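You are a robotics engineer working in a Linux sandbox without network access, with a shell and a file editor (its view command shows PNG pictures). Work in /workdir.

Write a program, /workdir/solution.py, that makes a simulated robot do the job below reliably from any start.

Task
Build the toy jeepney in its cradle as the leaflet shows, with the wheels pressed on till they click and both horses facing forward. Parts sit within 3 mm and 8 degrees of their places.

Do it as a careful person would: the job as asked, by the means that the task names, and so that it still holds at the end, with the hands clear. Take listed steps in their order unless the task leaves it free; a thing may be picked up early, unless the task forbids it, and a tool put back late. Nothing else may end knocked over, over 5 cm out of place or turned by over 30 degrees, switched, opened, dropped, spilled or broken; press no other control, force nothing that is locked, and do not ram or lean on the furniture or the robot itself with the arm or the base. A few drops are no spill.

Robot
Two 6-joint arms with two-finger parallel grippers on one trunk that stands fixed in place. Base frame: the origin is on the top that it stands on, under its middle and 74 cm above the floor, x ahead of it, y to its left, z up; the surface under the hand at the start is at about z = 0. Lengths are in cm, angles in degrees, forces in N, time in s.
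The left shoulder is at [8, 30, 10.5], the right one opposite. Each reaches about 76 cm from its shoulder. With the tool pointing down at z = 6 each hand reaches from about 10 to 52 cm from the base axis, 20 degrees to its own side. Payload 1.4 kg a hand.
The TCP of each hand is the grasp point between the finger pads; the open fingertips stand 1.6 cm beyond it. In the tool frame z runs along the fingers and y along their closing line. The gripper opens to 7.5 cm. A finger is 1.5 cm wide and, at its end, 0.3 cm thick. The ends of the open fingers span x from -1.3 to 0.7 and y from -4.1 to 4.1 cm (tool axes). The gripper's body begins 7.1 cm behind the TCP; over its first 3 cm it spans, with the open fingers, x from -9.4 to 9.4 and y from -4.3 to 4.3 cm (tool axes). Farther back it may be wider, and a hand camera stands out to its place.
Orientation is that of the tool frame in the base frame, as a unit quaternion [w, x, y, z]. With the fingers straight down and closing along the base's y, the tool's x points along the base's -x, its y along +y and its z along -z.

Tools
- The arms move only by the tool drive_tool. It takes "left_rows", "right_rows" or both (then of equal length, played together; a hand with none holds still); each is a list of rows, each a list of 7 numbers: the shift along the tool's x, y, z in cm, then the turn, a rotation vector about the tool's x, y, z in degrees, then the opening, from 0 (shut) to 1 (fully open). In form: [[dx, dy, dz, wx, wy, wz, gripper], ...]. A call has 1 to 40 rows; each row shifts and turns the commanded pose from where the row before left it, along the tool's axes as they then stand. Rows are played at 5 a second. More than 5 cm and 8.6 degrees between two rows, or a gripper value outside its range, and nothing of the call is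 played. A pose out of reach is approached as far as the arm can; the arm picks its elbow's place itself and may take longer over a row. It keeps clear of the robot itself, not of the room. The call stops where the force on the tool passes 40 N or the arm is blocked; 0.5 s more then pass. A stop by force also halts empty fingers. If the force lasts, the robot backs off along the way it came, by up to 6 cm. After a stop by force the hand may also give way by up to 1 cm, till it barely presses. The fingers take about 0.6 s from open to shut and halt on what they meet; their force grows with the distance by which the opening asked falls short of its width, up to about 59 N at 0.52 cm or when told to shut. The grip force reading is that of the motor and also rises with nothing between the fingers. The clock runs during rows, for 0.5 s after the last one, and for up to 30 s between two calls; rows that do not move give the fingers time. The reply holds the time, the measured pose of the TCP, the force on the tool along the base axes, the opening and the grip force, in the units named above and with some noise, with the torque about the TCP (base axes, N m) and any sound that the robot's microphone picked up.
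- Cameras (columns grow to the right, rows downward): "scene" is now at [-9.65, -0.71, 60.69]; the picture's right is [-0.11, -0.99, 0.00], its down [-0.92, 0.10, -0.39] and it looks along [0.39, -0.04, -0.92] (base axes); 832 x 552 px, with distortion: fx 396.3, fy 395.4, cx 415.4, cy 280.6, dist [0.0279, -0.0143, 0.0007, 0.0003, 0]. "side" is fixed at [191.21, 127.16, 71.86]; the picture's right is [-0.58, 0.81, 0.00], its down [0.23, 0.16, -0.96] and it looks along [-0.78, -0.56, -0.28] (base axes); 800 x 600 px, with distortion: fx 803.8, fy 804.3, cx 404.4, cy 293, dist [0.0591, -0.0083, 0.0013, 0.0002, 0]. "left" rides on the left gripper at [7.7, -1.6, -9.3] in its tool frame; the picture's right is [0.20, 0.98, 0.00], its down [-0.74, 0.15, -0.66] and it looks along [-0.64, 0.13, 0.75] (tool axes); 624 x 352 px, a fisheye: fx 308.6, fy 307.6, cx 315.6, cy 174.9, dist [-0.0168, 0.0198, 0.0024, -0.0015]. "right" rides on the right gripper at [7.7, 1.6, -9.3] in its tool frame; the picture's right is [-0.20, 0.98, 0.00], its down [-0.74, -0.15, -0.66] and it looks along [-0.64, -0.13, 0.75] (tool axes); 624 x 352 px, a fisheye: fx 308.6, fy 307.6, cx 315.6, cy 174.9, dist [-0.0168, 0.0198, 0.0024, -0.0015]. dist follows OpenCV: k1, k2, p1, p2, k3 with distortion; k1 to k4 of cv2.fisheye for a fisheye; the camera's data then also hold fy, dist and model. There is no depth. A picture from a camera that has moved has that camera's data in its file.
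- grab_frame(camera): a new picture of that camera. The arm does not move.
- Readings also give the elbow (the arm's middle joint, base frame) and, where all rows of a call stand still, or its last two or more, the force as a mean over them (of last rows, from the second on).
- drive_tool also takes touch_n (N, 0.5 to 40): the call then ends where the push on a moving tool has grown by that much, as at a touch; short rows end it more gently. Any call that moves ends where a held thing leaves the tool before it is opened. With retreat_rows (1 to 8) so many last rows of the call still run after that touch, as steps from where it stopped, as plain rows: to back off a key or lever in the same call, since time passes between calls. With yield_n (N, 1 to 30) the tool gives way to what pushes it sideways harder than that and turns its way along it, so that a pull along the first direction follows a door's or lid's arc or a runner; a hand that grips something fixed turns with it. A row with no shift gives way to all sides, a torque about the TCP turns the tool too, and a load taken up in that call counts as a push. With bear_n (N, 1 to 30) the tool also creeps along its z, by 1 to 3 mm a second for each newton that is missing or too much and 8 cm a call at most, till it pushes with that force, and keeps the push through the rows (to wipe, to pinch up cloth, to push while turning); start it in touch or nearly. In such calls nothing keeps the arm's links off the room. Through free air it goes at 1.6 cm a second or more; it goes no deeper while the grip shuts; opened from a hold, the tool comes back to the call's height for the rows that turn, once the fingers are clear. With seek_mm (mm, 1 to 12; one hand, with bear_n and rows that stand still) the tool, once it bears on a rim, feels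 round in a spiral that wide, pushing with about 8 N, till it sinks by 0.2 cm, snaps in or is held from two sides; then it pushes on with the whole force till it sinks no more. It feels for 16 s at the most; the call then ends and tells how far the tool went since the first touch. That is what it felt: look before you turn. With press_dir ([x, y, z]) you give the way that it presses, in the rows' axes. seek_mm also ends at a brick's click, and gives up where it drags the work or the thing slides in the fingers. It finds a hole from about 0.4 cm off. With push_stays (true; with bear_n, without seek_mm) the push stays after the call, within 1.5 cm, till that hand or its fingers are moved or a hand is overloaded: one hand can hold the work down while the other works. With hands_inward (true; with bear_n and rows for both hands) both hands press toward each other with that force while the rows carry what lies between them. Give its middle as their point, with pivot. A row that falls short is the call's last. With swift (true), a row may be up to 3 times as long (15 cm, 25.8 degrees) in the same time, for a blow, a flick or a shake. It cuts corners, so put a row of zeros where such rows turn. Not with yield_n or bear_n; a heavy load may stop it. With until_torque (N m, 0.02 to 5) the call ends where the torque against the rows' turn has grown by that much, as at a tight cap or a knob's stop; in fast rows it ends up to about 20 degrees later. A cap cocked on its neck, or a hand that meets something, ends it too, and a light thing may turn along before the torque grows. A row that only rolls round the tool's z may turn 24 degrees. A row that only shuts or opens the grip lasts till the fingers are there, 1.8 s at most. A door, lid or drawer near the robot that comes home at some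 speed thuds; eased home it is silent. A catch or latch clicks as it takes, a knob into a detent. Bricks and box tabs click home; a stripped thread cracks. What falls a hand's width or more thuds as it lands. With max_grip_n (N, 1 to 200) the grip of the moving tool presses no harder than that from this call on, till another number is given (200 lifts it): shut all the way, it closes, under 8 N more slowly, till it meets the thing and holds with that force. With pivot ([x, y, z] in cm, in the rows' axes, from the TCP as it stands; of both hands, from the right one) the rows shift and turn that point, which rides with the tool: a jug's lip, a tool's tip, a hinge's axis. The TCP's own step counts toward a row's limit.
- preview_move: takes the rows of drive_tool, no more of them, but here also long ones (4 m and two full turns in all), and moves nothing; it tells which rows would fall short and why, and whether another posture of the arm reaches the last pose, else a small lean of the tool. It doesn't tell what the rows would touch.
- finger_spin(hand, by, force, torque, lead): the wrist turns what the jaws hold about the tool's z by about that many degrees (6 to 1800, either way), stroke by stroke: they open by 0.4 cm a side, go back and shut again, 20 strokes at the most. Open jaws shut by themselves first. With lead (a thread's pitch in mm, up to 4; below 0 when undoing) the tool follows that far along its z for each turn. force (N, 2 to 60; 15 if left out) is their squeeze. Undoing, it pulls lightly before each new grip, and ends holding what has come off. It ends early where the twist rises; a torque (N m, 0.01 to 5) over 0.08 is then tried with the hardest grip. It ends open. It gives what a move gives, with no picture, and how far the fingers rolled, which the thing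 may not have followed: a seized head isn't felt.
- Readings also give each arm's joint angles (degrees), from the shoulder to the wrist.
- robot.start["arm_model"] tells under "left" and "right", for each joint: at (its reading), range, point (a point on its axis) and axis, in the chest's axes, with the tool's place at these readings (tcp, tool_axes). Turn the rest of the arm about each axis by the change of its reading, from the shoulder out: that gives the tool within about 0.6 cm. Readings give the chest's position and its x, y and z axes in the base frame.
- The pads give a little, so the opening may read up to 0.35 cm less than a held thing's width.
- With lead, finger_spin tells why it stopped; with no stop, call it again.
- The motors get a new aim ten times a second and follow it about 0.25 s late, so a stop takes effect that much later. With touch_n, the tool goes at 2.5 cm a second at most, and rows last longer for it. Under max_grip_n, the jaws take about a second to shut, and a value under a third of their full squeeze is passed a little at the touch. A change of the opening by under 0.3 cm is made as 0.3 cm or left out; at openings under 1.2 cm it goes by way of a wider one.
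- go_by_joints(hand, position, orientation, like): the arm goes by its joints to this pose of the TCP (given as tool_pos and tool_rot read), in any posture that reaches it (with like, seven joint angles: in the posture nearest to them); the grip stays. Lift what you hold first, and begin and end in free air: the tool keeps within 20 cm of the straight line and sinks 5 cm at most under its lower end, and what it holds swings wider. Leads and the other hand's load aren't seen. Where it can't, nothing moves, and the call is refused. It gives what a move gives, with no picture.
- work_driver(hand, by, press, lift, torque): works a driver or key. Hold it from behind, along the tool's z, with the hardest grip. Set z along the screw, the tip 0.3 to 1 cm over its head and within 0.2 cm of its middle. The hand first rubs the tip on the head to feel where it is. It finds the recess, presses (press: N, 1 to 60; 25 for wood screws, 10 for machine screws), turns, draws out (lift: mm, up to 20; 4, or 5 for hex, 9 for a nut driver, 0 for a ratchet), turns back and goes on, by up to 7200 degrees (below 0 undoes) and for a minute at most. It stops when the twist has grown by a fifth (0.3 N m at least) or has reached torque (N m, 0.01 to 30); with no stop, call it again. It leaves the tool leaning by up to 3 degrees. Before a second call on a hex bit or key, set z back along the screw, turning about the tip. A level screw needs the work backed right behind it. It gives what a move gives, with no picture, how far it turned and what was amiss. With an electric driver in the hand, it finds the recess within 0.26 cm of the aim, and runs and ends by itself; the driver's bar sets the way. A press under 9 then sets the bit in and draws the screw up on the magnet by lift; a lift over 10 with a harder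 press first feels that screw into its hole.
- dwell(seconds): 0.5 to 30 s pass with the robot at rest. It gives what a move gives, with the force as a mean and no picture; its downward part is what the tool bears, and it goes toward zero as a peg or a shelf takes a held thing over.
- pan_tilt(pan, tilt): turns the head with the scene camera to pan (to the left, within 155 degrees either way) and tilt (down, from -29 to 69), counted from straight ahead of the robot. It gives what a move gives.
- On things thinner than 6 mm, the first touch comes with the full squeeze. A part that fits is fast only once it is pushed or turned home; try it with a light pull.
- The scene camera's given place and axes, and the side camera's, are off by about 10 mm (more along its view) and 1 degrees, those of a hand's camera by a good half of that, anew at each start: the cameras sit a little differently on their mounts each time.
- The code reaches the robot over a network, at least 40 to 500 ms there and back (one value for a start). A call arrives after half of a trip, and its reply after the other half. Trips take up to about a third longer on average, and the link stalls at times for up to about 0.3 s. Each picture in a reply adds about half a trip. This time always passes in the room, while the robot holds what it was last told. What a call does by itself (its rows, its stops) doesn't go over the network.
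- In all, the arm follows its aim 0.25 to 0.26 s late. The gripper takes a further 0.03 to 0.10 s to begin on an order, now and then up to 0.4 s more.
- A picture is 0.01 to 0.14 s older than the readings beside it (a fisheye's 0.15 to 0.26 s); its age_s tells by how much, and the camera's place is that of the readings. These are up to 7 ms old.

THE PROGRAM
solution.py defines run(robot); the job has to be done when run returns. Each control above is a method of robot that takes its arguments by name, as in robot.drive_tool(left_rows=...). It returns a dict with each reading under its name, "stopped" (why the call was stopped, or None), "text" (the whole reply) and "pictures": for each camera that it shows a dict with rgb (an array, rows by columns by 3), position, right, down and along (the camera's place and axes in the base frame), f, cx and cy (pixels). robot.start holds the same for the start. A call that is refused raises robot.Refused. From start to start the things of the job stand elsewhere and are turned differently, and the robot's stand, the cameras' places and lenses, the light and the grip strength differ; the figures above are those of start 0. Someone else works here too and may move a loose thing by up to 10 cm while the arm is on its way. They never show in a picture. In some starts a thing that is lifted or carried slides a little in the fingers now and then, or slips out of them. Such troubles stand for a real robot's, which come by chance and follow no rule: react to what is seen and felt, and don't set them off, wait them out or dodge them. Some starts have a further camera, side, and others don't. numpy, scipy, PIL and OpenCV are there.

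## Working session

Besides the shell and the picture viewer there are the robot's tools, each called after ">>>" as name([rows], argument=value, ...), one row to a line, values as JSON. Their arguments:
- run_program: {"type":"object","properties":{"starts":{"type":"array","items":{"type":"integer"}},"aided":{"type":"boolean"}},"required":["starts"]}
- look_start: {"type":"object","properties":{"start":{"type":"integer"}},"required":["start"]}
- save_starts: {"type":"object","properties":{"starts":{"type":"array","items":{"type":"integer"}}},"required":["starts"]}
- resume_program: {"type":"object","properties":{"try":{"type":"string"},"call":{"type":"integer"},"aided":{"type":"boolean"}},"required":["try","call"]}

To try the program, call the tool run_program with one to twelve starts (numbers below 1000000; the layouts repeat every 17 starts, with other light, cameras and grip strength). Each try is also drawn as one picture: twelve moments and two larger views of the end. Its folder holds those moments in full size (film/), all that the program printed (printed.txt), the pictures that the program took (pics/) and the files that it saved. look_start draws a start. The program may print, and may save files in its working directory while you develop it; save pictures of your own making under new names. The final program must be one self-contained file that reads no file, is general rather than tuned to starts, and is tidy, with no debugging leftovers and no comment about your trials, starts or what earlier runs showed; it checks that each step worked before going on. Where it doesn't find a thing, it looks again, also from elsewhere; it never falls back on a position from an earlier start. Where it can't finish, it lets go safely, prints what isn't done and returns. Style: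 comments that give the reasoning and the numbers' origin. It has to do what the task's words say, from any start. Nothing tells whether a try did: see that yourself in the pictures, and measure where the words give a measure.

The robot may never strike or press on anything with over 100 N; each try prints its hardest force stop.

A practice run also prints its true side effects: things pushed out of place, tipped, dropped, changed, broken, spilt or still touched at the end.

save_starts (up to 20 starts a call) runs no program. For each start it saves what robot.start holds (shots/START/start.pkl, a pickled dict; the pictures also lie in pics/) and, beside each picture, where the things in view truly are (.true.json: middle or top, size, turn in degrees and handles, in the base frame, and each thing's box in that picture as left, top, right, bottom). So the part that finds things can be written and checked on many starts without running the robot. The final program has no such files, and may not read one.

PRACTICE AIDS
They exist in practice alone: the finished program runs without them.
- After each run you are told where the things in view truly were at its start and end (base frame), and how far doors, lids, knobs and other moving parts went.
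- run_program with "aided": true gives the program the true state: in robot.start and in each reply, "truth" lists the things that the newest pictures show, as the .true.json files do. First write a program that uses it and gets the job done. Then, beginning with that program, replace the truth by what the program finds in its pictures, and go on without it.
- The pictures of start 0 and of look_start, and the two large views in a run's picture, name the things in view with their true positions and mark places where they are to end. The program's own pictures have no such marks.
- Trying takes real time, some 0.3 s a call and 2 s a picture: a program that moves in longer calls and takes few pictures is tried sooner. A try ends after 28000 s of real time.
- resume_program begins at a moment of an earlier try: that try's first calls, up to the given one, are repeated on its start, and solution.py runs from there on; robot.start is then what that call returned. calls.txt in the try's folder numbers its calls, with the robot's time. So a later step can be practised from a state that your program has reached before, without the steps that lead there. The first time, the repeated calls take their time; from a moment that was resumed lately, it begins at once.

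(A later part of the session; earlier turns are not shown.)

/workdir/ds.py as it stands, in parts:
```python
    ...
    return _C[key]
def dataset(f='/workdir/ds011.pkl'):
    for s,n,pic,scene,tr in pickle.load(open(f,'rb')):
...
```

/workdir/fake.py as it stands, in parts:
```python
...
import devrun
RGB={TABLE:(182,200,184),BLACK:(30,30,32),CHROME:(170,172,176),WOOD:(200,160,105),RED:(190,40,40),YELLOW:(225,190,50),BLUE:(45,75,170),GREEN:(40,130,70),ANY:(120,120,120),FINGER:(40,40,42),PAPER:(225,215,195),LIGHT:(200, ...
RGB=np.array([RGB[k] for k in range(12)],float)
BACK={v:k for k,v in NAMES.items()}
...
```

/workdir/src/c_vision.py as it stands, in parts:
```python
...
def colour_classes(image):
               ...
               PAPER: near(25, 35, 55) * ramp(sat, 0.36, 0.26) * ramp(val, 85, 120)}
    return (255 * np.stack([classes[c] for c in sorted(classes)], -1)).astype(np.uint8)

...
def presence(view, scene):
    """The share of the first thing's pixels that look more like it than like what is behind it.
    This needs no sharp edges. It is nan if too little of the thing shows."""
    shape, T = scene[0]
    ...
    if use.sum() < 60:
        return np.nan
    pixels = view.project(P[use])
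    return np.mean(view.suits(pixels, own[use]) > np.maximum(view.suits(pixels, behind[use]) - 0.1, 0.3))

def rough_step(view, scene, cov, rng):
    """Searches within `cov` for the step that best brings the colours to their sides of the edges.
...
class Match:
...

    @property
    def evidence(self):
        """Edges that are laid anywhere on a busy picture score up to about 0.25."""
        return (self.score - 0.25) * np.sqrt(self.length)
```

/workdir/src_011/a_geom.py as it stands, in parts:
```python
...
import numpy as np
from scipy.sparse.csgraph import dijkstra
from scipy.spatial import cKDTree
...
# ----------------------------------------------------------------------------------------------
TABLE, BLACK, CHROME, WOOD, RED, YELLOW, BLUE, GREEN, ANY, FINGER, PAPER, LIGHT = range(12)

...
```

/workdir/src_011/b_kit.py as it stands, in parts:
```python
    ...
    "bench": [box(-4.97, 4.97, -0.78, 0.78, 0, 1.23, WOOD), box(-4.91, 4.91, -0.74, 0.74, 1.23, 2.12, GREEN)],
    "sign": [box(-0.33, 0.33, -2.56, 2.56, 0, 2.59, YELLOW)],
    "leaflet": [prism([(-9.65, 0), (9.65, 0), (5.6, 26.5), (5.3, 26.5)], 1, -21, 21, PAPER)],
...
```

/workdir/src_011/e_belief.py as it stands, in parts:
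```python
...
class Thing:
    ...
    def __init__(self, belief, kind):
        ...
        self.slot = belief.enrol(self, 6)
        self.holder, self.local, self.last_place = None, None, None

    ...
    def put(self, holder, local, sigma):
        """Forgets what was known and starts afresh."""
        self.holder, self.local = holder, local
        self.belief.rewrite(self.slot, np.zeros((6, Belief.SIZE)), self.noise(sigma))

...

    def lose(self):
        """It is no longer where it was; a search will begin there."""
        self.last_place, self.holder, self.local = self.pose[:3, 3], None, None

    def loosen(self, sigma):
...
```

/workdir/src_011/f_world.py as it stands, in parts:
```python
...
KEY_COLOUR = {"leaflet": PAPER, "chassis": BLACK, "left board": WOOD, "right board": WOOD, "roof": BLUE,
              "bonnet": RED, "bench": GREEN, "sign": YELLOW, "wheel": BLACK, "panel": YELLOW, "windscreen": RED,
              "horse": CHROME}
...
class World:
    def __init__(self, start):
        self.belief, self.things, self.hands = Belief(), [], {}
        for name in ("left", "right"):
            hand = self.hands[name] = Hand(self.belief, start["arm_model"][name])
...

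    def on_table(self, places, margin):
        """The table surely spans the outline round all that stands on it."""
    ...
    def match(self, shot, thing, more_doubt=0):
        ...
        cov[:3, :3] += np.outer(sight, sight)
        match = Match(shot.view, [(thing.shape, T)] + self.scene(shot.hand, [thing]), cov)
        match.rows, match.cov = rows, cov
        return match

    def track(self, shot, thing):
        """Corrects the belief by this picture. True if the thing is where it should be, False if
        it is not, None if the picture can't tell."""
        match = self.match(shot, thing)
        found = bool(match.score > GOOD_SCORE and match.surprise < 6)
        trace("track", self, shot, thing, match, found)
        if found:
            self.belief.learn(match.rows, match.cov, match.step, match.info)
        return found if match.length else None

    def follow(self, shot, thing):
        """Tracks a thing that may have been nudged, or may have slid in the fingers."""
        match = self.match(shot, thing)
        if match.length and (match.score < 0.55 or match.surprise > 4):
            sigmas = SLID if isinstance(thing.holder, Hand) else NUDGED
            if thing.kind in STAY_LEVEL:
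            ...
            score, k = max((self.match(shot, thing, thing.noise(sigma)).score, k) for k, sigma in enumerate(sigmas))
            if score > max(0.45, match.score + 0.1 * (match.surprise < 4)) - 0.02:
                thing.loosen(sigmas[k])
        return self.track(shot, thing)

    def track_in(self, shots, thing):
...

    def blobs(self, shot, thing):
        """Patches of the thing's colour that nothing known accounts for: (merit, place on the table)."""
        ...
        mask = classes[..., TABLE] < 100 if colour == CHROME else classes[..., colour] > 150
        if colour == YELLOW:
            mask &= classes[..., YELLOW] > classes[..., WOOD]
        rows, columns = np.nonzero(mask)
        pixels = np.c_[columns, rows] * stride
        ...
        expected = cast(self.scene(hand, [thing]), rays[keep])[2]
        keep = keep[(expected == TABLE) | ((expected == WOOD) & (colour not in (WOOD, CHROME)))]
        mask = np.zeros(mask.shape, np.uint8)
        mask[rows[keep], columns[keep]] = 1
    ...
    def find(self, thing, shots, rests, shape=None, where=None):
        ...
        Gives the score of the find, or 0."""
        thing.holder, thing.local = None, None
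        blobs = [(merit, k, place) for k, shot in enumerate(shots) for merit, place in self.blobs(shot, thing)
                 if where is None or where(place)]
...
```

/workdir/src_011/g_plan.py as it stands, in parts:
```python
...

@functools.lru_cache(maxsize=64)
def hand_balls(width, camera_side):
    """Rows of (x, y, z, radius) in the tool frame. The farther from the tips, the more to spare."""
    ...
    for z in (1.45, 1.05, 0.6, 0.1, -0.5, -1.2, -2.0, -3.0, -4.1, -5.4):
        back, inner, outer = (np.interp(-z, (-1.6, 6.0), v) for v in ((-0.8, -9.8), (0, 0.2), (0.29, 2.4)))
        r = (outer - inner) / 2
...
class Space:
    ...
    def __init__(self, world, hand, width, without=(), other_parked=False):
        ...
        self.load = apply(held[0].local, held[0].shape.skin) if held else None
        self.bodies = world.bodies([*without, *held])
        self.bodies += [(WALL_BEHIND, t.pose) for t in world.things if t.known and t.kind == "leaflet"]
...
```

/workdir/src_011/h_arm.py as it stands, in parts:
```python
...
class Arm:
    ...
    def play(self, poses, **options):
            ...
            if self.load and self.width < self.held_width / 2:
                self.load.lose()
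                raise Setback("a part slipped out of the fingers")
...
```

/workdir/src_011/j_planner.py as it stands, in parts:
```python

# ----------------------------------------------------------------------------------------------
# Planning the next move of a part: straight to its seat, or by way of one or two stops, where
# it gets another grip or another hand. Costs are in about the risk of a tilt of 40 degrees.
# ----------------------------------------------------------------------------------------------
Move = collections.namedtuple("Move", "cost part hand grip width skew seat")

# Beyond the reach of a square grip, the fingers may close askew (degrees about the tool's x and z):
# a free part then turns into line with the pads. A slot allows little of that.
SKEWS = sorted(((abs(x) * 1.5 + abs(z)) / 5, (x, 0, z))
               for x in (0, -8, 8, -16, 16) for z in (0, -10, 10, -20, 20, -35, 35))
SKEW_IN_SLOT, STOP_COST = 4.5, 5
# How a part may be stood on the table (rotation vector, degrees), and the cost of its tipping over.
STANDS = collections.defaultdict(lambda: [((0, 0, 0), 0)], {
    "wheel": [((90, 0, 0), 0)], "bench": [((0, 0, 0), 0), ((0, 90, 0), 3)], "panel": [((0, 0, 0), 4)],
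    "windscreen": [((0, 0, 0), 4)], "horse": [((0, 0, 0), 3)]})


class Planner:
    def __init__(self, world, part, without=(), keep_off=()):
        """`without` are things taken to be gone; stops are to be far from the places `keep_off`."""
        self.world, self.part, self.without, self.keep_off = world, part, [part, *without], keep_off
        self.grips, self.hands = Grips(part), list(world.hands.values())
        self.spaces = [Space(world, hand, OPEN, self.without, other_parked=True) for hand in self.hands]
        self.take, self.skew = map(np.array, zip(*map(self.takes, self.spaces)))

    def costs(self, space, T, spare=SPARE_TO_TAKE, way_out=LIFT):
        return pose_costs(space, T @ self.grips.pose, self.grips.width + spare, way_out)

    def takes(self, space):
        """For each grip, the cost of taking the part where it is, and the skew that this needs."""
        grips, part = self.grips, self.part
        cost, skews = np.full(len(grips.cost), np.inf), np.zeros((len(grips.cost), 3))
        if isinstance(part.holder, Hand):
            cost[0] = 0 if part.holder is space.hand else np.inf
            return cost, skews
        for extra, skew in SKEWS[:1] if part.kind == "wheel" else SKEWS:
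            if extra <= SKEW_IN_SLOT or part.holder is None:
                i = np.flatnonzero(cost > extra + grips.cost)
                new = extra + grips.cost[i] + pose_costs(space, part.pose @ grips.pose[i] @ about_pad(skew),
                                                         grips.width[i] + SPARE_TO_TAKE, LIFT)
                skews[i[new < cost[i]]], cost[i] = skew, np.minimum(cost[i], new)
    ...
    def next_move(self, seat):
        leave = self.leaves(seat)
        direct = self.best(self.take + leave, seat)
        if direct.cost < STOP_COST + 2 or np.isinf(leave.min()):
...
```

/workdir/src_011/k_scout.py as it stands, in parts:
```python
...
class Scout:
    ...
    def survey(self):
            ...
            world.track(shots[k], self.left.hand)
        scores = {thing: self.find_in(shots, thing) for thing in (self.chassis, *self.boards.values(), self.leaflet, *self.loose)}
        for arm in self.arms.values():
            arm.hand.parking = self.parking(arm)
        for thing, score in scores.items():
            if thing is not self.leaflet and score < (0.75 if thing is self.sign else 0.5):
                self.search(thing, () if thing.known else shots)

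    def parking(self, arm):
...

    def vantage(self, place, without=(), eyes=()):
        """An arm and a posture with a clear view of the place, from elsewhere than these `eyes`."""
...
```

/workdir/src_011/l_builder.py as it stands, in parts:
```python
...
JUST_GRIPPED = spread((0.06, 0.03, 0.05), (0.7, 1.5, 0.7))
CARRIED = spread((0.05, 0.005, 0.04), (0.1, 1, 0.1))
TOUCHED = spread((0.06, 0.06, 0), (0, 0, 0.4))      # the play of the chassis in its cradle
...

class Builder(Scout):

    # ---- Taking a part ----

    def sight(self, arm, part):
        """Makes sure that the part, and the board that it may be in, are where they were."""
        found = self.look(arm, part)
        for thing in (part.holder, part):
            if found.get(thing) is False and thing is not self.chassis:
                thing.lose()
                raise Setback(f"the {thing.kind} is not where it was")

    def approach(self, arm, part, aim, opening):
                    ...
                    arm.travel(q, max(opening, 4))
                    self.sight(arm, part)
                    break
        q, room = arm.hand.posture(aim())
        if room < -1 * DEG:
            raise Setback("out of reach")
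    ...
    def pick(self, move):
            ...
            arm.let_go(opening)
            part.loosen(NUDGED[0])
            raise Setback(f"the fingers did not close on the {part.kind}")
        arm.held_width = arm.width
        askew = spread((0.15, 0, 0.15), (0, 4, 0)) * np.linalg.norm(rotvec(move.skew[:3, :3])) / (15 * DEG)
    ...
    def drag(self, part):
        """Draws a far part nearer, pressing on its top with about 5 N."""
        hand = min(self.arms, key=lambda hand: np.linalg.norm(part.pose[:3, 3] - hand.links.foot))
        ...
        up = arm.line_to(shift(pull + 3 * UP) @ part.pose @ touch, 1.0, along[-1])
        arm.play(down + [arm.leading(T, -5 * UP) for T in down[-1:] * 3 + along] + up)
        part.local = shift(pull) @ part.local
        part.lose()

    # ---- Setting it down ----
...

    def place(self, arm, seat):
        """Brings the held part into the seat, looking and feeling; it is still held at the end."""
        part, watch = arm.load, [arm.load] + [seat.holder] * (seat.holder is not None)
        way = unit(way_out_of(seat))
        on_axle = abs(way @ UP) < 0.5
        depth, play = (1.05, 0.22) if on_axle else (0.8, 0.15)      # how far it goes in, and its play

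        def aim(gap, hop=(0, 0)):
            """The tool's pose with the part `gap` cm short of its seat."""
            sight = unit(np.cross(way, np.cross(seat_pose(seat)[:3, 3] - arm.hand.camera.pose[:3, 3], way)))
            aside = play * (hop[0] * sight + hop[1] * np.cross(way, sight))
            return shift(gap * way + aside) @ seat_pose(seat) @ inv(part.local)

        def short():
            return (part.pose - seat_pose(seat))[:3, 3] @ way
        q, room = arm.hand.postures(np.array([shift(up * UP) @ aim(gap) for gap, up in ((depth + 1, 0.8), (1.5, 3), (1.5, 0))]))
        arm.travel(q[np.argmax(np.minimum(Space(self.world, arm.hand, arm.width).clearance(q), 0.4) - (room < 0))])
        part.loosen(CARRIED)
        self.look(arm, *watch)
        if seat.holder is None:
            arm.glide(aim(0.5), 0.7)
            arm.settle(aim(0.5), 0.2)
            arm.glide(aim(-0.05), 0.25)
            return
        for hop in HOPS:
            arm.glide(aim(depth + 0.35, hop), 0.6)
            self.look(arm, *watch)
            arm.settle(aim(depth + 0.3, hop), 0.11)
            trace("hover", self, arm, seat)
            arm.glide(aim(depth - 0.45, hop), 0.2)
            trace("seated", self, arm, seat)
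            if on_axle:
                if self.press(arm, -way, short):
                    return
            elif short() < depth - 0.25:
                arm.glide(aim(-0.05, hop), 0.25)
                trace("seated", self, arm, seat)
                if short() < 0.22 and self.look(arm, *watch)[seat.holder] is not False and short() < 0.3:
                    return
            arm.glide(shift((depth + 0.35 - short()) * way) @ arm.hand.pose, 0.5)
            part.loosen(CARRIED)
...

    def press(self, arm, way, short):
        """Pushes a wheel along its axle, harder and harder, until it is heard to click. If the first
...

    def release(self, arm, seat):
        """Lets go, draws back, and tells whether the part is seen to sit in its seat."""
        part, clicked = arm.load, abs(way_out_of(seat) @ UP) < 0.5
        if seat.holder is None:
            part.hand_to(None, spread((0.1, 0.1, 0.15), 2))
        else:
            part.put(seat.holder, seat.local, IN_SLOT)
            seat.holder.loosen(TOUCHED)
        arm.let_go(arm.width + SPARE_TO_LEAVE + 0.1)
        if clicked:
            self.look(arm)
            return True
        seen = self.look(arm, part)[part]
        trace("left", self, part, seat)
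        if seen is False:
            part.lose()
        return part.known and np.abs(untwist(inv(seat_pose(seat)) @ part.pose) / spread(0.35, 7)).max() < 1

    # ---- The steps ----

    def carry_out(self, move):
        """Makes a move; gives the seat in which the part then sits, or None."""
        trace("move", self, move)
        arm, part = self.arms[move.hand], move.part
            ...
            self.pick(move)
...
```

```bash
cd /workdir; python - <<'E'
import sys; sys.path.insert(0,'/workdir')
from ed import sub
# vision
sub('c','''This needs no sharp edges. It is nan if too little of the thing shows."""''','''This needs no sharp edges. It is a half if too little shows to tell, or only chrome."""''')
sub('c','''        return np.nan
''','''        return 0.5
''')
# belief
sub('e','self.holder, self.local, self.last_place = None, None, None','self.holder, self.local, self.lost = None, None, False')
sub('e','''    @property
    def known(self):
        return self.local is not None and (not isinstance(self.holder, Thing) or self.holder.known)
''','''    @property
    def chain(self):
        """The things that carry it, from the table or hand on, and then itself."""
        return [*self.holder.chain, self] if isinstance(self.holder, Thing) else [self]

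    @property
    def placed(self):
        """It has a pose, even if only the one where it was last seen."""
        return self.chain[0].local is not None

    @property
    def known(self):
        return self.placed and not any(link.lost for link in self.chain)
''')
sub('e','''        self.holder, self.local = holder, local
''','''        self.holder, self.local, self.lost = holder, local, False
''')
sub('e','''    def lose(self):
        """It is no longer where it was; a search will begin there."""
        self.last_place, self.holder, self.local = self.pose[:3, 3], None, None
''','''    def fall(self):
        """It has left the fingers and lies somewhere below them."""
        T = self.pose
        self.holder, self.local, self.lost = None, shift(-apply(T, self.shape.a)[:, 2].min() * UP) @ T, True
''')
# world
sub('f','''        self.belief, self.things, self.hands = Belief(), [], {}
''','''        self.belief, self.things, self.hands, self.fenced_off = Belief(), [], {}, []
''')
sub('f','''    def on_table(self''','''    def obstacles(self, without=()):
        """A thing that is lost may well be about where it was, so that place is shunned too."""
        return self.fixtures + self.fenced_off + [(t.shape, t.pose) for t in self.things if t.placed and t not in without]

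    def on_table(self''')
sub('f','''        match = Match(shot.view, [(thing.shape, T)] + self.scene(shot.hand, [thing]), cov)
        match.rows, match.cov = rows, cov
''','''        scene = [(thing.shape, T)] + self.scene(shot.hand, [thing])
        match = Match(shot.view, scene, cov)
        match.rows, match.cov, match.scene = rows, cov, scene
''')
sub('f','''    def track(self, shot, thing):
        """Corrects the belief by this picture. True if the thing is where it should be, False if
        it is not, None if the picture can't tell."""
        match = self.match(shot, thing)
''','''    def track(self, shot, thing, match=None):
        """Corrects the belief by this picture. True if the thing is where it should be, False if
        it is not, None if the picture can't tell."""
        match = match or self.match(shot, thing)
''')
sub('f','''            self.belief.learn(match.rows, match.cov, match.step, match.info)
        return found if match.length else None
''','''            self.belief.learn(match.rows, match.cov, match.step, match.info)
            return True
        # A board that has been moved still covers most of its old place; its long edges decide.
        if thing in self.hands.values() or not match.length:
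            return None
        gone = match.length > 250 if thing.kind.endswith("board") else presence(shot.view, match.scene) < 0.5
        return False if gone else None
''')
sub('f','''            if score > max(0.45, match.score + 0.1 * (match.surprise < 4)) - 0.02:
                thing.loosen(sigmas[k])
        return self.track(shot, thing)
''','''            if score > max(0.45, match.score + (0.12 if match.surprise < 4 else -0.02)):
                thing.loosen(sigmas[k])
                match = None
        return self.track(shot, thing, match)
''')
sub('f','''        thing.holder, thing.local = None, None
        blobs =''','''        thing.lost = True
        blobs =''')
sub('g','self.bodies = world.bodies([*without, *held])','self.bodies = world.obstacles([*without, *held])')
sub('h','self.load.lose()','self.load.fall()')
E
cat > t23.py <<'E'
# sign lettering: template correlation
from ds import *
def lettering():
    (w,h),_=cv2.getTextSize("PALENGKE",cv2.FONT_HERSHEY_SIMPLEX,2,8)
    ink=np.zeros((h+8,w),np.uint8); cv2.putText(ink,"PALENGKE",(0,h+2),cv2.FONT_HERSHEY_SIMPLEX,2,255,8)
    x,y,w,h=cv2.boundingRect(ink)
    return cv2.GaussianBlur(np.pad(cv2.resize(ink[y:y+h,x:x+w],(88,13),interpolation=cv2.INTER_AREA),3).astype(np.float32),(0,0),1.2)
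L=lettering(); ims=[]
for s,n,gv,lens,sc,tr in dataset():
    for k,sh,T in sc:
        if k=='sign' and s!=13:
            eye=inv(T)[:3,3]-(0,0,1.3); d=np.linalg.norm(eye); sg=np.sign(eye[0])
            if d>32 or abs(eye[0])/d<.45: continue
            g=np.stack(np.meshgrid(sg*np.arange(-50,51)*.05,1.3-np.arange(-13,14)*.05),-1); px=lens.project(apply(T,np.insert(g,0,.33*sg,axis=2)))
            if not lens.shows(px).all(): continue
            P=apply(T,[(.33*sg,y,1.3) for y in(-2,0,2)])
            if (cast([x[1:] for x in sc],unit(P))[0]<np.linalg.norm(P,axis=1)-.5).any(): continue
            p=-gv().colours(px)[...,1]; a=[cv2.matchTemplate(np.ascontiguousarray(x),L,cv2.TM_CCOEFF_NORMED).max() for x in(p,p[::-1,::-1])]
            print(s,n,round(d),f'{abs(eye[0])/d:.2f}',f'{a[0]:.2f} {a[1]:.2f}',end=' | '); ims.append((d,cv2.normalize(-p,None,0,255,cv2.NORM_MINMAX)))
ims=[cv2.normalize(-np.pad(L,((4,4),(3,4))),None,0,255,cv2.NORM_MINMAX)]+[i for d,i in sorted(ims,key=lambda x:x[0])][:23]
while len(ims)%4: ims.append(ims[0]*0)
cv2.imwrite('v/m.jpg',cv2.resize(np.vstack([np.hstack(ims[k:k+4]) for k in range(0,len(ims),4)]),None,fx=3,fy=3,interpolation=cv2.INTER_CUBIC))
E
export OMP_NUM_THREADS=1 OPENBLAS_NUM_THREADS=1; python t23.py | cut -c1-2500
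```

```text
0 57 27 0.61 0.70 0.54 | 1 121 22 0.53 0.82 0.58 | 1 123 22 0.56 0.83 0.55 | 1 130 26 0.55 0.80 0.58 | 1 284 28 0.47 0.82 0.49 | 1 286 26 0.47 0.87 0.58 | 1 290 25 0.46 0.85 0.59 | 1 342 24 0.68 0.82 0.55 | 1 345 21 0.72 0.84 0.56 | 1 350 21 0.73 0.86 0.54 | 3 465 30 0.72 0.85 0.53 | 3 483 25 0.50 0.82 0.52 | 4 35 21 0.47 0.72 0.49 | 4 395 30 0.55 0.17 0.12 | 4 400 31 0.67 0.52 0.42 | 4 407 29 0.54 -0.03 0.08 | 4 411 29 0.56 0.02 0.00 | 4 439 30 0.54 -0.03 0.08 | 6 115 31 0.54 0.74 0.61 | 6 117 30 0.54 0.78 0.61 | 6 121 30 0.56 0.79 0.64 | 6 154 29 0.57 0.57 0.52 | 7 67 29 0.46 0.76 0.60 | 8 114 30 0.67 0.78 0.56 | 8 116 28 0.70 0.82 0.57 | 8 121 28 0.70 0.85 0.60 | 10 132 31 0.81 0.79 0.57 | 10 134 29 0.84 0.84 0.56 | 10 138 29 0.84 0.83 0.56 | 16 52 28 0.75 0.79 0.59 | 16 62 29 0.73 0.78 0.62 | [ WARN:0@12.751] global loadsave.cpp:1063 imwrite_ Unsupported depth image for selected encoder is fallbacked to CV_8U.
```

View /workdir/v/m.jpg

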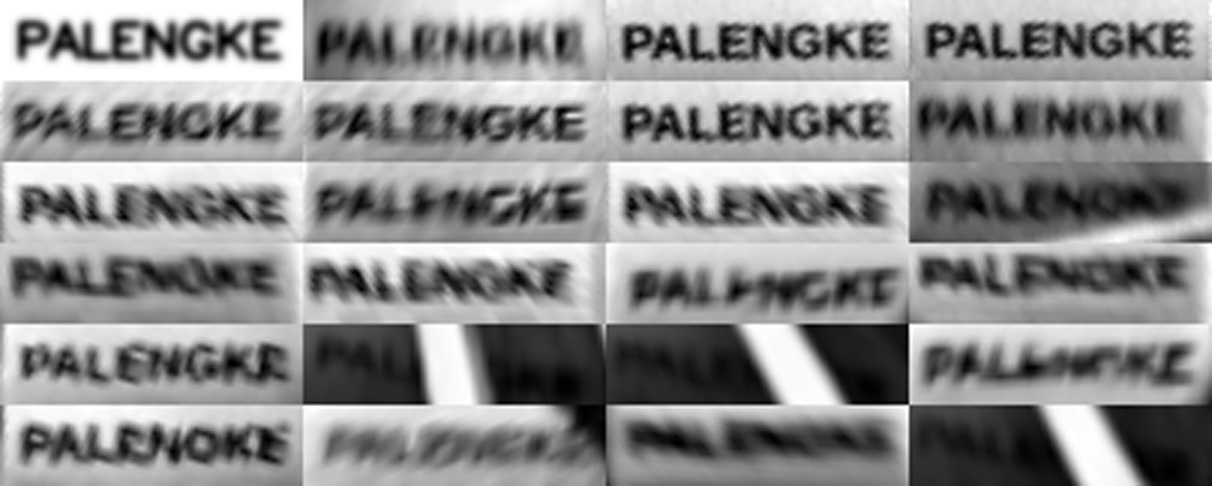

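```bash
cd /workdir; python - <<'E'
import sys; sys.path.insert(0,'/workdir')
from ed import sub
sub('a','PAPER, LIGHT = range(12)','PAPER, LIGHT, CREAM = range(13)')
sub('a','from scipy.sparse.csgraph','from scipy.ndimage import minimum_filter\nfrom scipy.sparse.csgraph')
sub('b','2.56, 0, 2.59, YELLOW)]','2.56, 0, 2.59, CREAM)]')
sub('c','''    return (255 * np.stack(''','''    # The sign is yellow, but its face pales under the lamps. Blurred edges of wood give such stripes too.
    pale = near(49, 7, 14) * ramp(sat, 0.1, 0.16) * ramp(val, 150, 200)
    classes[CREAM] = np.maximum(classes[YELLOW], cv2.morphologyEx(pale, cv2.MORPH_OPEN, np.ones((3, 3))))
    return (255 * np.stack(''')
sub('c','''def rough_step(''','''def lettering(view, T):
    """How well the face of a sign at T shows its word upright, and how well upside down.
    The word is 4.4 by 0.65 cm and is compared at 20 px a cm."""
    ink = cv2.putText(np.zeros((60, 400), np.uint8), "PALENGKE", (8, 52), cv2.FONT_HERSHEY_SIMPLEX, 2, 255, 8)
    x, y, w, h = cv2.boundingRect(ink)
    word = np.pad(cv2.resize(ink[y:y + h, x:x + w], (88, 13), interpolation=cv2.INTER_AREA), 3)
    word, face = cv2.GaussianBlur(word.astype(np.float32), (0, 0), 1.2), np.sign(inv(T)[0, 3])
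    grid = np.stack(np.meshgrid(face * np.arange(-52, 53), np.arange(40, 11, -1)), -1) / 20
    dark = -view.colours(view.project(apply(T, np.insert(grid, 0, 0.33 * face, axis=2))))[..., 1]
    return [cv2.matchTemplate(np.rot90(dark, k).copy(), word, cv2.TM_CCOEFF_NORMED).max() for k in (0, 2)]


def rough_step(''')
sub('e','''    def fall(self):''','''    def turn(self, T):
        """It is where it was thought to be, but turned in a way that its outline doesn't show."""
        self.local = self.local @ T
        self.belief.rewrite(self.slot, adjoint(inv(T)) @ np.eye(Belief.SIZE)[self.slot], 0)

    def fall(self):''')
sub('f','"sign": YELLOW','"sign": CREAM')
sub('f','''        if colour == YELLOW:
            mask &= classes[..., YELLOW] > classes[..., WOOD]
''','''        if colour in (YELLOW, CREAM):
            mask &= classes[..., colour] > classes[..., WOOD]
''')
sub('f','''        keep = keep[(expected == TABLE) | ((expected == WOOD) & (colour not in (WOOD, CHROME)))]
''','''        taken = keep[(expected != TABLE) & ((expected != WOOD) | (colour in (WOOD, CHROME)))]
        known = np.zeros(mask.shape, np.uint8)      # with a rim, since known things are a little off
        known[rows[taken], columns[taken]] = 1
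        keep = keep[cv2.dilate(known, np.ones((3, 3)))[rows[keep], columns[keep]] == 0]
''')
sub('f','''    def blobs(self''','''    def read_sign(self, shot, sign):
        """Whether the sign's word can be read; if it stands on its head, the belief is set right."""
        shot.hand.stand_at(shot.q, shot.width)
        upright, inverted = lettering(shot.view, inv(shot.hand.camera.pose) @ sign.pose)
        legible = max(upright, inverted) > 0.62 and abs(upright - inverted) > 0.1
        trace("read", upright, inverted)
        if legible and inverted > upright:
            sign.turn(pose(rot([np.pi, 0, 0]), 2 * sign.shape.centre))
        return legible

    def blobs(self''')
sub('/workdir/fake.py','LIGHT:(200,200,200)}','LIGHT:(200,200,200),CREAM:(225,190,50)}')
sub('/workdir/fake.py','range(12)],float)','range(13)],float)')

# planner
s=open('/workdir/src/j_planner.py').read()
s=s[:s.index('# ----------------------------------------------------------------------------------------------\n# A part beyond the reach')]+'''# ----------------------------------------------------------------------------------------------
# A part beyond the reach of any grip is drawn nearer. With the hand rolled on its side and nearly
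# level, the shut fingers reach 7 cm farther than a grip does. On a flat top they would only slide,
# as they rub no harder than the table: their sloping underside has to lie on a far edge.
# ----------------------------------------------------------------------------------------------
CELL, CELLS = 0.2, 45       # height maps: cm a cell, and cells to either side of the part's middle


def height_map(shape, T):
    grid = np.stack(np.meshgrid(*[np.arange(-CELLS, CELLS + 1) * CELL] * 2, 0, indexing="ij"), -1)[:, :, 0]
    rays = unit(grid.reshape(-1, 3) - 1000 * UP)
    depth = shape.cast(apply(inv(T), 1000 * UP), rays @ T[:3, :3])[0]
    return np.maximum(1000 + depth * rays[:, 2], 0).reshape(grid.shape[:2])


def resting_heights(heights, R):
    """Over each cell, the height of the tool point at which the shut fingers, turned by R, touch."""
    ring = np.concatenate([np.linspace(a, b, 25) for a, b in itertools.pairwise([(0, -1), (0, 1), (1, 1), (1, -1), (0, -1)])])
    points = np.vstack([np.c_[0.54 + (back - 0.54) * ring[:, 0], outer * ring[:, 1], np.full(len(ring), z)] @ R.T
                        for z in np.arange(1.6, -3, -0.08) for back, _, outer in [finger_section(z)]])
    points = points[np.argsort(points[:, 2])]
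    cells, lowest = np.unique(np.rint(points[:, :2] / CELL).astype(int), axis=0, return_index=True)
    padded, n = np.pad(heights, CELLS), len(heights)
    return functools.reduce(np.maximum, (padded[i:i + n, j:j + n] - z for (i, j), z in zip(cells + CELLS, points[lowest, 2])))


def plan_drag(world, hand, part):
    """The tool's pose in the part's frame and the shift to make, or None."""
    middle = apply(part.pose, part.shape.centre)
    frame = flat(*middle[:2], np.arctan2(*(middle - hand.links.foot)[1::-1]))     # x points away from the arm
    heights, skin = height_map(part.shape, inv(frame) @ part.pose), apply(part.pose, part.shape.skin)
    pulls = []
    for turn in np.arange(-45, 46, 15) * DEG:
        way = -frame[:3, :3] @ (np.cos(turn), np.sin(turn), 0)
        free = [gaps(skin + cm * way, np.zeros(len(skin)), world.obstacles([part])).min() > 0.8 for cm in range(2, 11)]
        length = 1 + np.argmin([*free, False])
        tipping = 3 * (part.kind == "bench") * (1 - (way @ part.pose[:3, 0]) ** 2)
        pulls += [(length * way, tipping - 0.4 * length * np.cos(turn))] * int(length > 2)
    options = []
    for tilt, roll in itertools.product(range(40, 71, 5), range(-90, 91, 30)):
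        R = hand.links.forward([0, 0, np.pi / 2, (90 - tilt) * DEG, 0, roll * DEG])[0][0, :3, :3]
        resting_at = resting_heights(heights, R)
        slope = np.stack(np.gradient(cv2.blur(resting_at, (3, 3)), CELL), -1)
        for pull, cost in pulls:
            # The fingers have to rise along the pull, also if they come down 0.4 cm off.
            rise = slope @ (unit(pull) @ frame[:3, :2])
            hold = minimum_filter(np.where(rise > 0.55 * np.linalg.norm(slope, axis=2), np.minimum(rise, 0.5), 0), 3)
            i, j = np.nonzero(hold > 0.14)
            X = np.tile(pose(R), (len(i), 1, 1))
            X[:, :3, 3] = np.c_[(i - CELLS) * CELL, (j - CELLS) * CELL, resting_at[i, j]]
            room = hand.postures(shift(1.5 * UP) @ frame @ X)[1]
            costs = cost - 8 * hold[i, j] - 6 * cv2.blur(hold, (5, 5))[i, j] + 3 * ramp(room, 8 * DEG, 0) + 99 * (room < 2 * DEG)
            options += [(costs[k], frame @ X[k], pull) for k in np.argsort(costs)[:6:2] if costs[k] < 50]
    space, balls = Space(world, hand, 0, [part], other_parked=True), hand_balls(0, 0)
    for _, X, pull in sorted(options, key=lambda option: option[0]):
        q, room = hand.postures(np.array([shift(share * pull) @ X for share in (0, 0.5, 1)]))
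        lies_on_it = gaps(apply(shift(0.3 * UP) @ X, balls[:, :3]), balls[:, 3], [(part.shape, part.pose)]).min() < 0
        if room.min() > 1 * DEG and space.clearance(q).min() > 0.3 and not lies_on_it:
            return inv(part.pose) @ X, pull
    return None
'''
open('/workdir/src/j_planner.py','w').write(s)
sub('g','''@functools.lru_cache(maxsize=64)
def hand_balls''','''def finger_section(z):
    """The back edge (x) and the inner and outer faces (y) of the hull round a finger."""
    return [np.interp(-z, (-1.6, 6.0), ends) for ends in ((-0.8, -9.8), (0, 0.2), (0.29, 2.4))]


@functools.lru_cache(maxsize=64)
def hand_balls''')
sub('g','''(np.interp(-z, (-1.6, 6.0), v) for v in ((-0.8, -9.8), (0, 0.2), (0.29, 2.4)))''','finger_section(z)')
sub('j','''    def __init__(self, world, part, without=(), keep_off=()):
        """`without` are things taken to be gone; stops are to be far from the places `keep_off`."""
''','''    def __init__(self, world, part, without=(), keep_off=(), failed=()):
        """`without` are things taken to be gone; stops are to be far from the places `keep_off`;
        grips like those of the `failed` moves are dearer."""
''')
sub('j','''        self.take, self.skew = map(np.array, zip(*map(self.takes, self.spaces)))
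''','''        self.take, self.skew = map(np.array, zip(*map(self.takes, self.spaces)))
        self.shunned = np.zeros(self.take.shape)
        for move in (move for move in failed if move.part is part):
            unlike = np.linalg.norm((self.grips.pose - move.grip) * (3, 3, 3, 1), axis=(1, 2))
            self.shunned[self.hands.index(move.hand)] += 4 * ramp(unlike, 3, 1)
        if not isinstance(part.holder, Hand):
            self.take, self.shunned = self.take + self.shunned, 0
''')
sub('j','direct = self.best(self.take + leave, seat)','direct = self.best(self.take + self.shunned + leave, seat)')
E
cat far.py; cat > t24.py <<'E'
from load import *
for s in map(int,sys.argv[1:]):
    W=true_world(s)
    for H in W.hands.values(): H.parking=np.r_[(-1 if H.name=='right' else 1)*1.8,FOLDED,0]
    H=W.hands['left']
    for t in W.things:
        r=np.linalg.norm(t.pose[:2,3]-H.links.foot[:2])
        if t.holder is None and t.kind in('bench','bonnet','sign') and r>66:
            take=Planner(W,t).take.min()
            t0=time.time(); p=plan_drag(W,H,t)
            if p is None: print(s,t.kind,f'{r:.1f} take {take:.1f} NONE'); continue
            X=t.pose@p[0]; q,room=H.posture(X); tip=apply(p[0],(0,0,1.6))
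            print(s,t.kind,f'{r:.1f} take {take:.1f} tilt {np.degrees(np.arccos(-X[2,2])):.0f} roll {q[5]/DEG:.0f} room {room/DEG:.1f} tip in part',tip,'pull in part',p[1]@t.pose[:3,:3],f'{time.time()-t0:.1f}s')
E
export OMP_NUM_THREADS=1 OPENBLAS_NUM_THREADS=1; python t24.py 2 3 5 8 9 11 13 14 16
```

```text
from load import *
for s in range(17):
    W=true_world(s); foot=W.hands['left'].links.foot; C=W.things[0].pose; o=[]
    for t in W.things:
        if t.holder is None and t.kind in('bench','bonnet','roof','sign'):
            d=t.pose[:3,3]-foot; r=np.hypot(*d[:2]); b=np.arctan2(d[1],d[0]); rel=(yaw_of(t.pose)-b)/DEG
            c=apply(inv(C),t.pose[:3,3])
            o.append(f"{t.kind[:3]} ({c[0]:.0f},{c[1]:.0f})"+(f" **r{r:.1f} rel {(rel+180)%360-180:.0f}**" if r>64 else ''))
    f=apply(inv(C),foot); f2=apply(inv(C),W.hands['right'].links.foot)
    print(s,f"L({f[0]:.0f},{f[1]:.0f}) R({f2[0]:.0f},{f2[1]:.0f})",' '.join(o))
2 bench 71.1 take inf tilt 65 roll -56 room 7.9 tip in part [-5.75  0.27  2.24] pull in part [ 6.66 -2.17  0.  ] 5.7s
2 bonnet 69.2 take 10.4 tilt 60 roll -60 room 14.4 tip in part [-4.38  2.04  3.61] pull in part [9.96 0.89 0.  ] 6.3s
3 bench 73.4 take inf tilt 55 roll -85 room 4.9 tip in part [-4.06  1.73  2.11] pull in part [-6.67 -7.45  0.  ] 7.5s
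3 bench 75.3 take inf tilt 60 roll 60 room 9.8 tip in part [ 4.11 -2.09  1.71] pull in part [5.22 8.53 0.  ] 4.2s
5 bonnet 75.6 take inf tilt 70 roll -89 room 9.9 tip in part [-0.48  0.13  4.25] pull in part [-1.06  4.89  0.  ] 5.0s
8 bench 66.4 take 1.6 tilt 60 roll -29 room 7.1 tip in part [5.91 1.04 2.14] pull in part [-9.71 -2.39  0.  ] 3.3s
9 bonnet 71.0 take inf tilt 70 roll -57 room 8.0 tip in part [5.46 2.65 2.48] pull in part [-7.26 -3.37  0.  ] 3.7s
11 bench 67.3 take 7.2 tilt 60 roll -27 room 8.1 tip in part [ 5.94 -0.4   2.01] pull in part [-8.79  4.77  0.  ] 3.2s
13 bench 71.3 take inf tilt 60 roll 85 room 4.8 tip in part [5.87 0.84 2.16] pull in part [-4.06 -2.91  0.  ] 9.9s
14 bench 69.8 take 13.6 tilt 60 roll 61 room 8.7 tip in part [5.93 0.17 1.93] pull in part [-9.82  1.88  0.  ] 3.8s
16 bench 74.7 take inf tilt 55 roll 57 room 8.3 tip in part [-3.54 -1.25  2.29] pull in part [-6.77  7.36  0.  ] 3.7s
16 bonnet 66.3 take 1.8 tilt 40 roll 83 room 9.9 tip in part [-1.22 -3.63  2.84] pull in part [-4.58  8.89  0.  ] 5.8s
```

```bash
cd /workdir; python - <<'E'
import sys; sys.path.insert(0,'/workdir')
from ed import sub
sub('k','''        scores = {thing: self.find_in(shots, thing) for thing in (self.chassis, *self.boards.values(), self.leaflet, *self.loose)}
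        for arm in self.arms.values():
            arm.hand.parking = self.parking(arm)
        for thing, score in scores.items():
            if thing is not self.leaflet and score < (0.75 if thing is self.sign else 0.5):
                self.search(thing, () if thing.known else shots)
''','''        things = (self.chassis, *self.boards.values(), self.leaflet, *self.loose)
        sure = {thing: self.find_in(shots, thing) > 0.5 for thing in things}
        sure[self.sign] &= any(world.read_sign(shot, self.sign) for shot in shots if self.sign.known)
        for arm in self.arms.values():
            arm.to_present()
            arm.hand.parking = self.parking(arm)
        for thing in things:
            if not sure[thing] and thing is not self.leaflet:
                self.search(thing, () if thing.known else shots)
''')
s=open('/workdir/src/k_scout.py').read()
s=s[:s.index('    def vantage(')]+'''    def vantage(self, place, without=(), eyes=(), facing=None):
        """An arm and a posture with a clear view of the place, from elsewhere than these `eyes`,
        and if possible of a face with the normal `facing`."""
        options, bodies = [], self.world.bodies(without)
        aim = np.array([0, -np.sin(12 * DEG), np.cos(12 * DEG)])      # the fingers fill the lower half
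        for hand, arm in self.arms.items():
            slew = np.arctan2(*(place - hand.links.foot)[1::-1])
            q = np.array([(slew, 0, np.pi / 2, (90 - lean) * DEG, 0, roll * DEG)
                          for lean in (-25, -5, 15, 35, 55) for roll in (-100, -60, -25, 0, 25, 60, 100)])
            cameras = np.tile(hand.links.forward(q)[0] @ hand.camera.local, (4, 1, 1))
            distance, sight = np.repeat([20, 25, 32, 42], len(q)), cameras[:, :3, :3] @ aim
            cameras[:, :3, 3] = place - distance[:, None] * sight
            q, room = hand.postures(cameras @ inv(hand.camera.local))
            clear = Space(self.world, hand, OPEN, other_parked=True).clearance(q)
            hidden = cast([(shape, shift(-place) @ T) for shape, T in bodies], -sight)[0] < distance
            cost = distance / 8 + 5 * (1 + sight[:, 2]) + 0.4 * np.abs(q - arm.q).sum(1) + 20 * hidden
            cost += sum(6 * ramp(sight @ unit(place - eye), 0.8, 1) for eye in eyes) + 2 * (arm is self.right)
            cost += 0 if facing is None else 10 * ramp(np.abs(sight @ facing), 0.65, 0.3)
            options += [(cost[k], len(options) + k, arm, q[k]) for k in np.flatnonzero((room > 0.05) & (clear > 2.5))]
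        if not options:
            raise Setback("no view of the place")
        return min(options, key=lambda option: option[0])[2:]

    def view(self, place, without=(), eyes=(), facing=None):
        arm, q = self.vantage(place, without, eyes, facing)
        self.use(arm.hand).travel(q, None if arm.load else OPEN)
        return arm.shoot()

    def study(self, shot, *things):
        """Follows the things and what holds them; tells for each whether it is where it should be.
        The fingers and the jeepney so far serve as landmarks. The loose things close by are
        checked too: someone may have moved them."""
        world, found = self.world, {}
        world.track(shot, shot.hand)
        for thing in (*things, self.chassis):
            found.update({link: world.follow(shot, link) for link in thing.chain if link.known and link not in found})
        for thing in world.things:
            if thing.known and thing not in found:
                distance = np.linalg.norm(thing.pose[:3, 3] - shot.hand.camera.pose[:3, 3])
                if thing.chain[0] is self.chassis and thing.kind != "horse" and distance < 28:
                    world.track(shot, thing)
                elif thing.holder is None and thing is not self.leaflet and distance < 35:
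                    thing.lost = world.follow(shot, thing) is False and distance < 28
        trace("look", self, shot, things, found)
        return found

    def look(self, arm, *things):
        return self.study(arm.shoot(), *things)

    def shown(self, shot, places):
        """Which of the places a picture shows, from near enough to find a small part there."""
        shot.hand.stand_at(shot.q, shot.width)
        seen, scene = apply(inv(shot.hand.camera.pose), places), self.world.scene(shot.hand)
        self.arms[shot.hand].to_present()
        distance = np.linalg.norm(seen, axis=1)
        return shot.view.shows(shot.view.project(seen), 25) & (distance < 55) & (cast(scene, unit(seen))[0] > distance - 2)

    def keep_above(self, thing):
        """A lost thing may be anywhere within 10 cm. The arms rise above all that, and stay there."""
        top = 7.5 if thing in self.boards.values() else 4.5
        fence = [(Shape([rod((0, 0), thing.shape.radius + 10, 2, 0, top, ANY)]), shift(thing.pose[:3, 3] * (1, 1, 0)))]
        for hand, arm in self.arms.items():
            space = Space(self.world, hand, OPEN)
            q = np.array([arm.q, *space.exits(arm.q)])
            centres, radii = arm_balls(hand, q, OPEN)
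            free = np.array([gaps(balls, radii, fence).min() > 1 for balls in centres])
            if not free[0] and (free & (space.clearance(q) > 1)).any():
                arm.travel(q[np.argmax(free & (space.clearance(q) > 1))])
        self.world.fenced_off = fence

    def search(self, thing, shots=()):
        """Finds a thing that is lost, or not sure; `shots` have been searched for it in vain."""
        thing.lost = True
        try:
            if thing.placed:
                self.keep_above(thing)
            if not any(self.spotted(shot, thing) for shot in self.sweep(thing, shots)):
                raise Setback(f"the {thing.kind} was not found")
        finally:
            self.world.fenced_off = []

    def sweep(self, thing, shots):
        """Pictures of where the thing was, from two sides, then of what none has shown, nearest first."""
        grid = np.array([(x, y, 1.5) for x in range(-25, 71, 6) for y in range(-45, 96, 6)])
        places = grid[self.world.on_table(grid, -12)]
        start = apply(thing.pose, thing.shape.centre) if thing.placed else places.mean(0)
        places = places[np.argsort(np.linalg.norm(places - start, axis=1))]
        unseen, eyes = np.ones(len(places), bool), []
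        for shot in shots:
            unseen &= ~self.shown(shot, places)
        for k in range(16):
            place = start if k < 2 and thing.placed else places[unseen.argmax()]
            unseen &= np.linalg.norm(places - place, axis=1) > 1
            try:
                shot = self.view(place, eyes=eyes[-1:])
            except Setback:
                continue
            eyes.append(shot.hand.camera.pose[:3, 3])
            unseen &= ~self.shown(shot, places)
            unseen |= not unseen.any()
            yield shot

    def spotted(self, shot, thing):
        """Whether the picture shows a lost thing: in its slot after all, or else somewhere else."""
        self.study(shot, *thing.chain[-2:-1])
        if thing.holder is not None:
            thing.lost = False
            if thing.known and self.world.follow(shot, thing):
                return True
        return bool(self.find_in([shot], thing)) and self.confirm(thing, shot)

    def confirm(self, thing, shot):
        """A find counts if it was seen well and whole, or else if a look from elsewhere bears it out.
        A sign has to be read: other yellow things look like it, and it may be upside down."""
        middle, eyes, is_sign = apply(thing.pose, thing.shape.centre), [shot.hand.camera.pose[:3, 3]], thing is self.sign
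        corners = apply(inv(shot.hand.camera.pose) @ thing.pose, thing.shape.skin)
        whole = shot.view.shows(shot.view.project(corners), 10).all() and np.linalg.norm(middle - eyes[0]) < 30
        well_seen = whole and self.world.match(shot, thing).score > 0.62
        if well_seen and not self.may_lean(thing) and (not is_sign or self.world.read_sign(shot, thing)):
            return True
        second = self.view(middle, [thing], eyes, thing.pose[:3, 0] if is_sign else None)
        self.study(second)
        if self.find_in([second], thing, middle):
            well_seen &= bool(self.world.track(shot, thing))
            if is_sign and not any(self.world.read_sign(picture, thing) for picture in (second, shot)):
                thing.lost = not (well_seen and thing.pose[2, 2] > 0.8)
        for arm in self.arms.values():
            arm.to_present()
        return thing.known
'''
open('/workdir/src/k_scout.py','w').write(s)

sub('l','''        found = self.look(arm, part)
        for thing in (part.holder, part):
            if found.get(thing) is False and thing is not self.chassis:
                thing.lose()
                raise Setback(f"the {thing.kind} is not where it was")
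''','''        before, found = part.pose, self.look(arm, part)
        for thing in part.chain:
            if found[thing] is False and thing is not self.chassis:
                thing.lost = True
                raise Setback(f"the {thing.kind} is not where it was")
        if np.linalg.norm(untwist(inv(before) @ part.pose) / spread(2.5, 25)) > 1:
            raise Setback(f"the {part.kind} has been moved")
''')
sub('l','''        self.sight(arm, part)
        if arm.miss(aim()) > 2.5:
            raise Setback(f"the {part.kind} has been moved")
''','''        self.sight(arm, part)
''')
sub('l','''            part.loosen(NUDGED[0])
            raise Setback(f"the fingers''','''            part.loosen(NUDGED[0])
            part.lost = not self.look(arm, part)[part]
            raise Setback(f"the fingers''')
sub('l','''        """Draws a far part nearer, pressing on its top with about 5 N."""''','''        """Draws a far part nearer, pressing on its edge with about 4 N."""''')
sub('l','''        arm.play(down + [arm.leading(T, -5 * UP) for T in down[-1:] * 3 + along] + up)
        part.local = shift(pull) @ part.local
        part.lose()
''','''        arm.play(down + [arm.leading(T, -4 * UP) for T in down[-1:] * 3 + along] + up)
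        part.local, part.lost = shift(pull) @ part.local, True
''')
s=open('/workdir/src/l_builder.py').read()
a,b=s.index('    def place(self'),s.index('    def press(self')
s=s[:a]+'''    def place(self, arm, seat):
        """Brings the held part into the seat, looking and feeling; it is still held at the end."""
        part, watch = arm.load, [arm.load] + [seat.holder] * (seat.holder is not None)
        way = unit(way_out_of(seat))
        on_axle = abs(way @ UP) < 0.5
        depth, play = (1.05, 0.22) if on_axle else (0.8, 0.15)      # how far it goes in, and its play
        # The camera sees a panel edge-on and can't tell well where its ends are. So it goes in toe
        # first, slides up to the slot's end and then lowers its heel, as one does by hand.
        toe_first = part.kind == "panel" and seat.holder is self.chassis
        toe = np.array([7.46 * np.sign(part.local[0, 0]) * toe_first, 0, 0])
        heel_up = shift(toe - 0.5 * unit(toe)) @ pose(rot(3 * DEG * np.cross(UP, unit(toe)))) @ shift(-toe)

        def aim(gap, hop=(0, 0), stance=heel_up):
            """The tool's pose with the part `gap` cm short of its seat."""
            sight = unit(np.cross(way, np.cross(seat_pose(seat)[:3, 3] - arm.hand.camera.pose[:3, 3], way)))
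            aside = play * (hop[0] * sight + hop[1] * np.cross(way, sight))
            return shift(gap * way + aside) @ seat_pose(seat) @ stance @ inv(part.local)

        def short():
            return (apply(part.pose, toe) - apply(seat_pose(seat), toe)) @ way

        def lower(to, hop, stance):
            """Goes down in short steps, so as not to press hard on a rim; False if held up."""
            for _ in range(4):
                before, step = short(), min(short() - to, 0.33)
                if step < 0.12 or -way @ arm.reply[arm.name + "_ft_force"] < -12:
                    break
                arm.glide(aim(before - step, hop, stance), 0.2)
                trace("seated", self, arm, seat)
                if before - short() < step / 3:
                    break
            return short() < to + 0.27
        q, room = arm.hand.postures(np.array([shift(up * UP) @ aim(gap) for gap, up in ((depth + 1, 0.8), (1.5, 3), (1.5, 0))]))
        arm.travel(q[np.argmax(np.minimum(Space(self.world, arm.hand, arm.width).clearance(q), 0.4) - (room < 0))])
        part.loosen(CARRIED)
        self.look(arm, *watch)
        if seat.holder is None:
            arm.glide(aim(0.5), 0.7)
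            arm.settle(aim(0.5), 0.2)
            arm.glide(aim(-0.05), 0.25)
            return
        for hop in HOPS:
            arm.glide(aim(depth + 0.35, hop), 0.6)
            self.look(arm, *watch)
            arm.settle(aim(depth + 0.3, hop), 0.11)
            trace("hover", self, arm, seat)
            arm.glide(aim(depth - 0.45, hop), 0.2)
            trace("seated", self, arm, seat)
            if on_axle:
                if self.press(arm, -way, short):
                    return
            elif toe_first:
                if lower(0.2, hop, heel_up):
                    slide = arm.line_to(shift(seat_pose(seat)[:3, :3] @ unit(toe) * 0.8) @ arm.hand.pose, 0.25)
                    arm.play(slide + arm.line_to(aim(0.25, hop, shift(0.3 * unit(toe))), 0.2, slide[-1]))
                    trace("seated", self, arm, seat)
                    if lower(-0.05, hop, np.eye(4)):
                        return
            elif lower(-0.05, hop, np.eye(4)):
                return
            arm.glide(shift((depth + 0.35 - short()) * way) @ arm.hand.pose, 0.5)
            part.loosen(CARRIED)
            seat.holder.loosen(TOUCHED)
        raise Setback(f"the {part.kind} does not go into its place")

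'''+s[b:]
a,b=s.index('    def release(self'),s.index('    # ---- The steps')
s=s[:a]+'''    def release(self, arm, seat):
        """Lets go, draws back, and tells whether the part sits in its seat."""
        part, clicked = arm.load, abs(way_out_of(seat) @ UP) < 0.5
        if seat.holder is None:
            part.hand_to(None, spread((0.1, 0.1, 0.15), 2))
        else:
            part.put(seat.holder, seat.local, IN_SLOT if clicked else JUST_LEFT)
            seat.holder.loosen(TOUCHED)
        arm.let_go(arm.width + SPARE_TO_LEAVE + 0.1)
        if clicked:
            self.look(arm)
            return True
        return self.sits(part, seat, arm.shoot())

    def sits(self, part, seat, shot):
        """Whether the part is seen in its seat with all its foot down. A long part may rest on a rim
        with one end, 0.74 cm up; if this picture can't rule that out, others are taken."""
        foot, seen, eyes = np.vstack(part.shape.solids[0][:2])[::2] * (1, 1, 0), False, []
        for last in (False, False, True):
            seen = bool(self.study(shot, part)[part]) or seen
            trace("left", self, part, seat)
            if seen and seat.holder is None:
                return True
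            if seen:
                T, rows = self.world.belief.between(seat.holder, part)
                off = np.abs(apply(inv(seat.local) @ T, foot) - foot)
                heights = np.c_[np.tile(UP, (len(foot), 1)), np.cross(foot, UP)] @ rows
                doubt = 1.5 * np.sqrt(self.world.belief.doubt(heights).diagonal())
                trace("corners", off[:, 2], doubt, off[:, :2].max(0))
                if (off[:, 2] + doubt * (not last)).max() < 0.37 and off[:, :2].mean(0).max() < 0.27:
                    step = untwist(inv(seat.local) @ T)
                    part.put(seat.holder, seat.local @ flat(step[0], step[1], step[5]), IN_SLOT)
                    return True
            if not last:
                eyes.append(shot.hand.camera.pose[:3, 3])
                shot = self.view(apply(part.pose, part.shape.centre), [part], eyes)
        part.lost = not seen
        return False

'''+s[b:]
open('/workdir/src/l_builder.py','w').write(s)
sub('l','''CARRIED = ''','''JUST_LEFT = spread((0.12, 0.1, 0.18), (1.5, 2, 1.5))
CARRIED = ''')
sub('l','''class Builder(Scout):
''','''class Builder(Scout):
    def __init__(self, robot):
        super().__init__(robot)
        self.failed = []
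''')
sub('l','''        arm, part = self.arms[move.hand], move.part
        if arm.load is not part:
''','''        arm, part = self.arms[move.hand], move.part
        self.failed.append(move)        # until it has worked
        if arm.load is not part:
''')
sub('l','''        return move.seat if self.release(arm, turned) else None
''','''        if not self.release(arm, turned):
            raise Setback(f"the {part.kind} does not sit right")
        self.failed.pop()
        return move.seat
''')
sub('l','"""Makes a move; gives the seat in which the part then sits, or None."""','"""Makes a move; gives the seat in which the part then sits."""')
sub('l','move = Planner(self.world, part).next_move(seat)','move = Planner(self.world, part, failed=self.failed).next_move(seat)')
sub('l','Planner(self.world, other, keep_off=places).to_stop()','Planner(self.world, other, keep_off=places, failed=self.failed).to_stop()')
sub('l','''            for thing in (*self.boards.values(), *self.loose, part):
                if not thing.known:
''','''            for thing in self.world.things:
                if thing is not self.leaflet and (thing.lost or not thing.placed):
''')
E
grep -n "lose()" src/*.py; sed -i 's/ok=lens.shows/ok=lens.shows/' t21.py; export OMP_NUM_THREADS=1 OPENBLAS_NUM_THREADS=1; (timeout 550 python fake.py 7 2>&1 | tail -5 | cut -c1-600) & (timeout 550 python fake.py 4 2>&1 | tail -5 | cut -c1-600); wait
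```

```text
4 OK 273s robot 630s rss 297MB 
```

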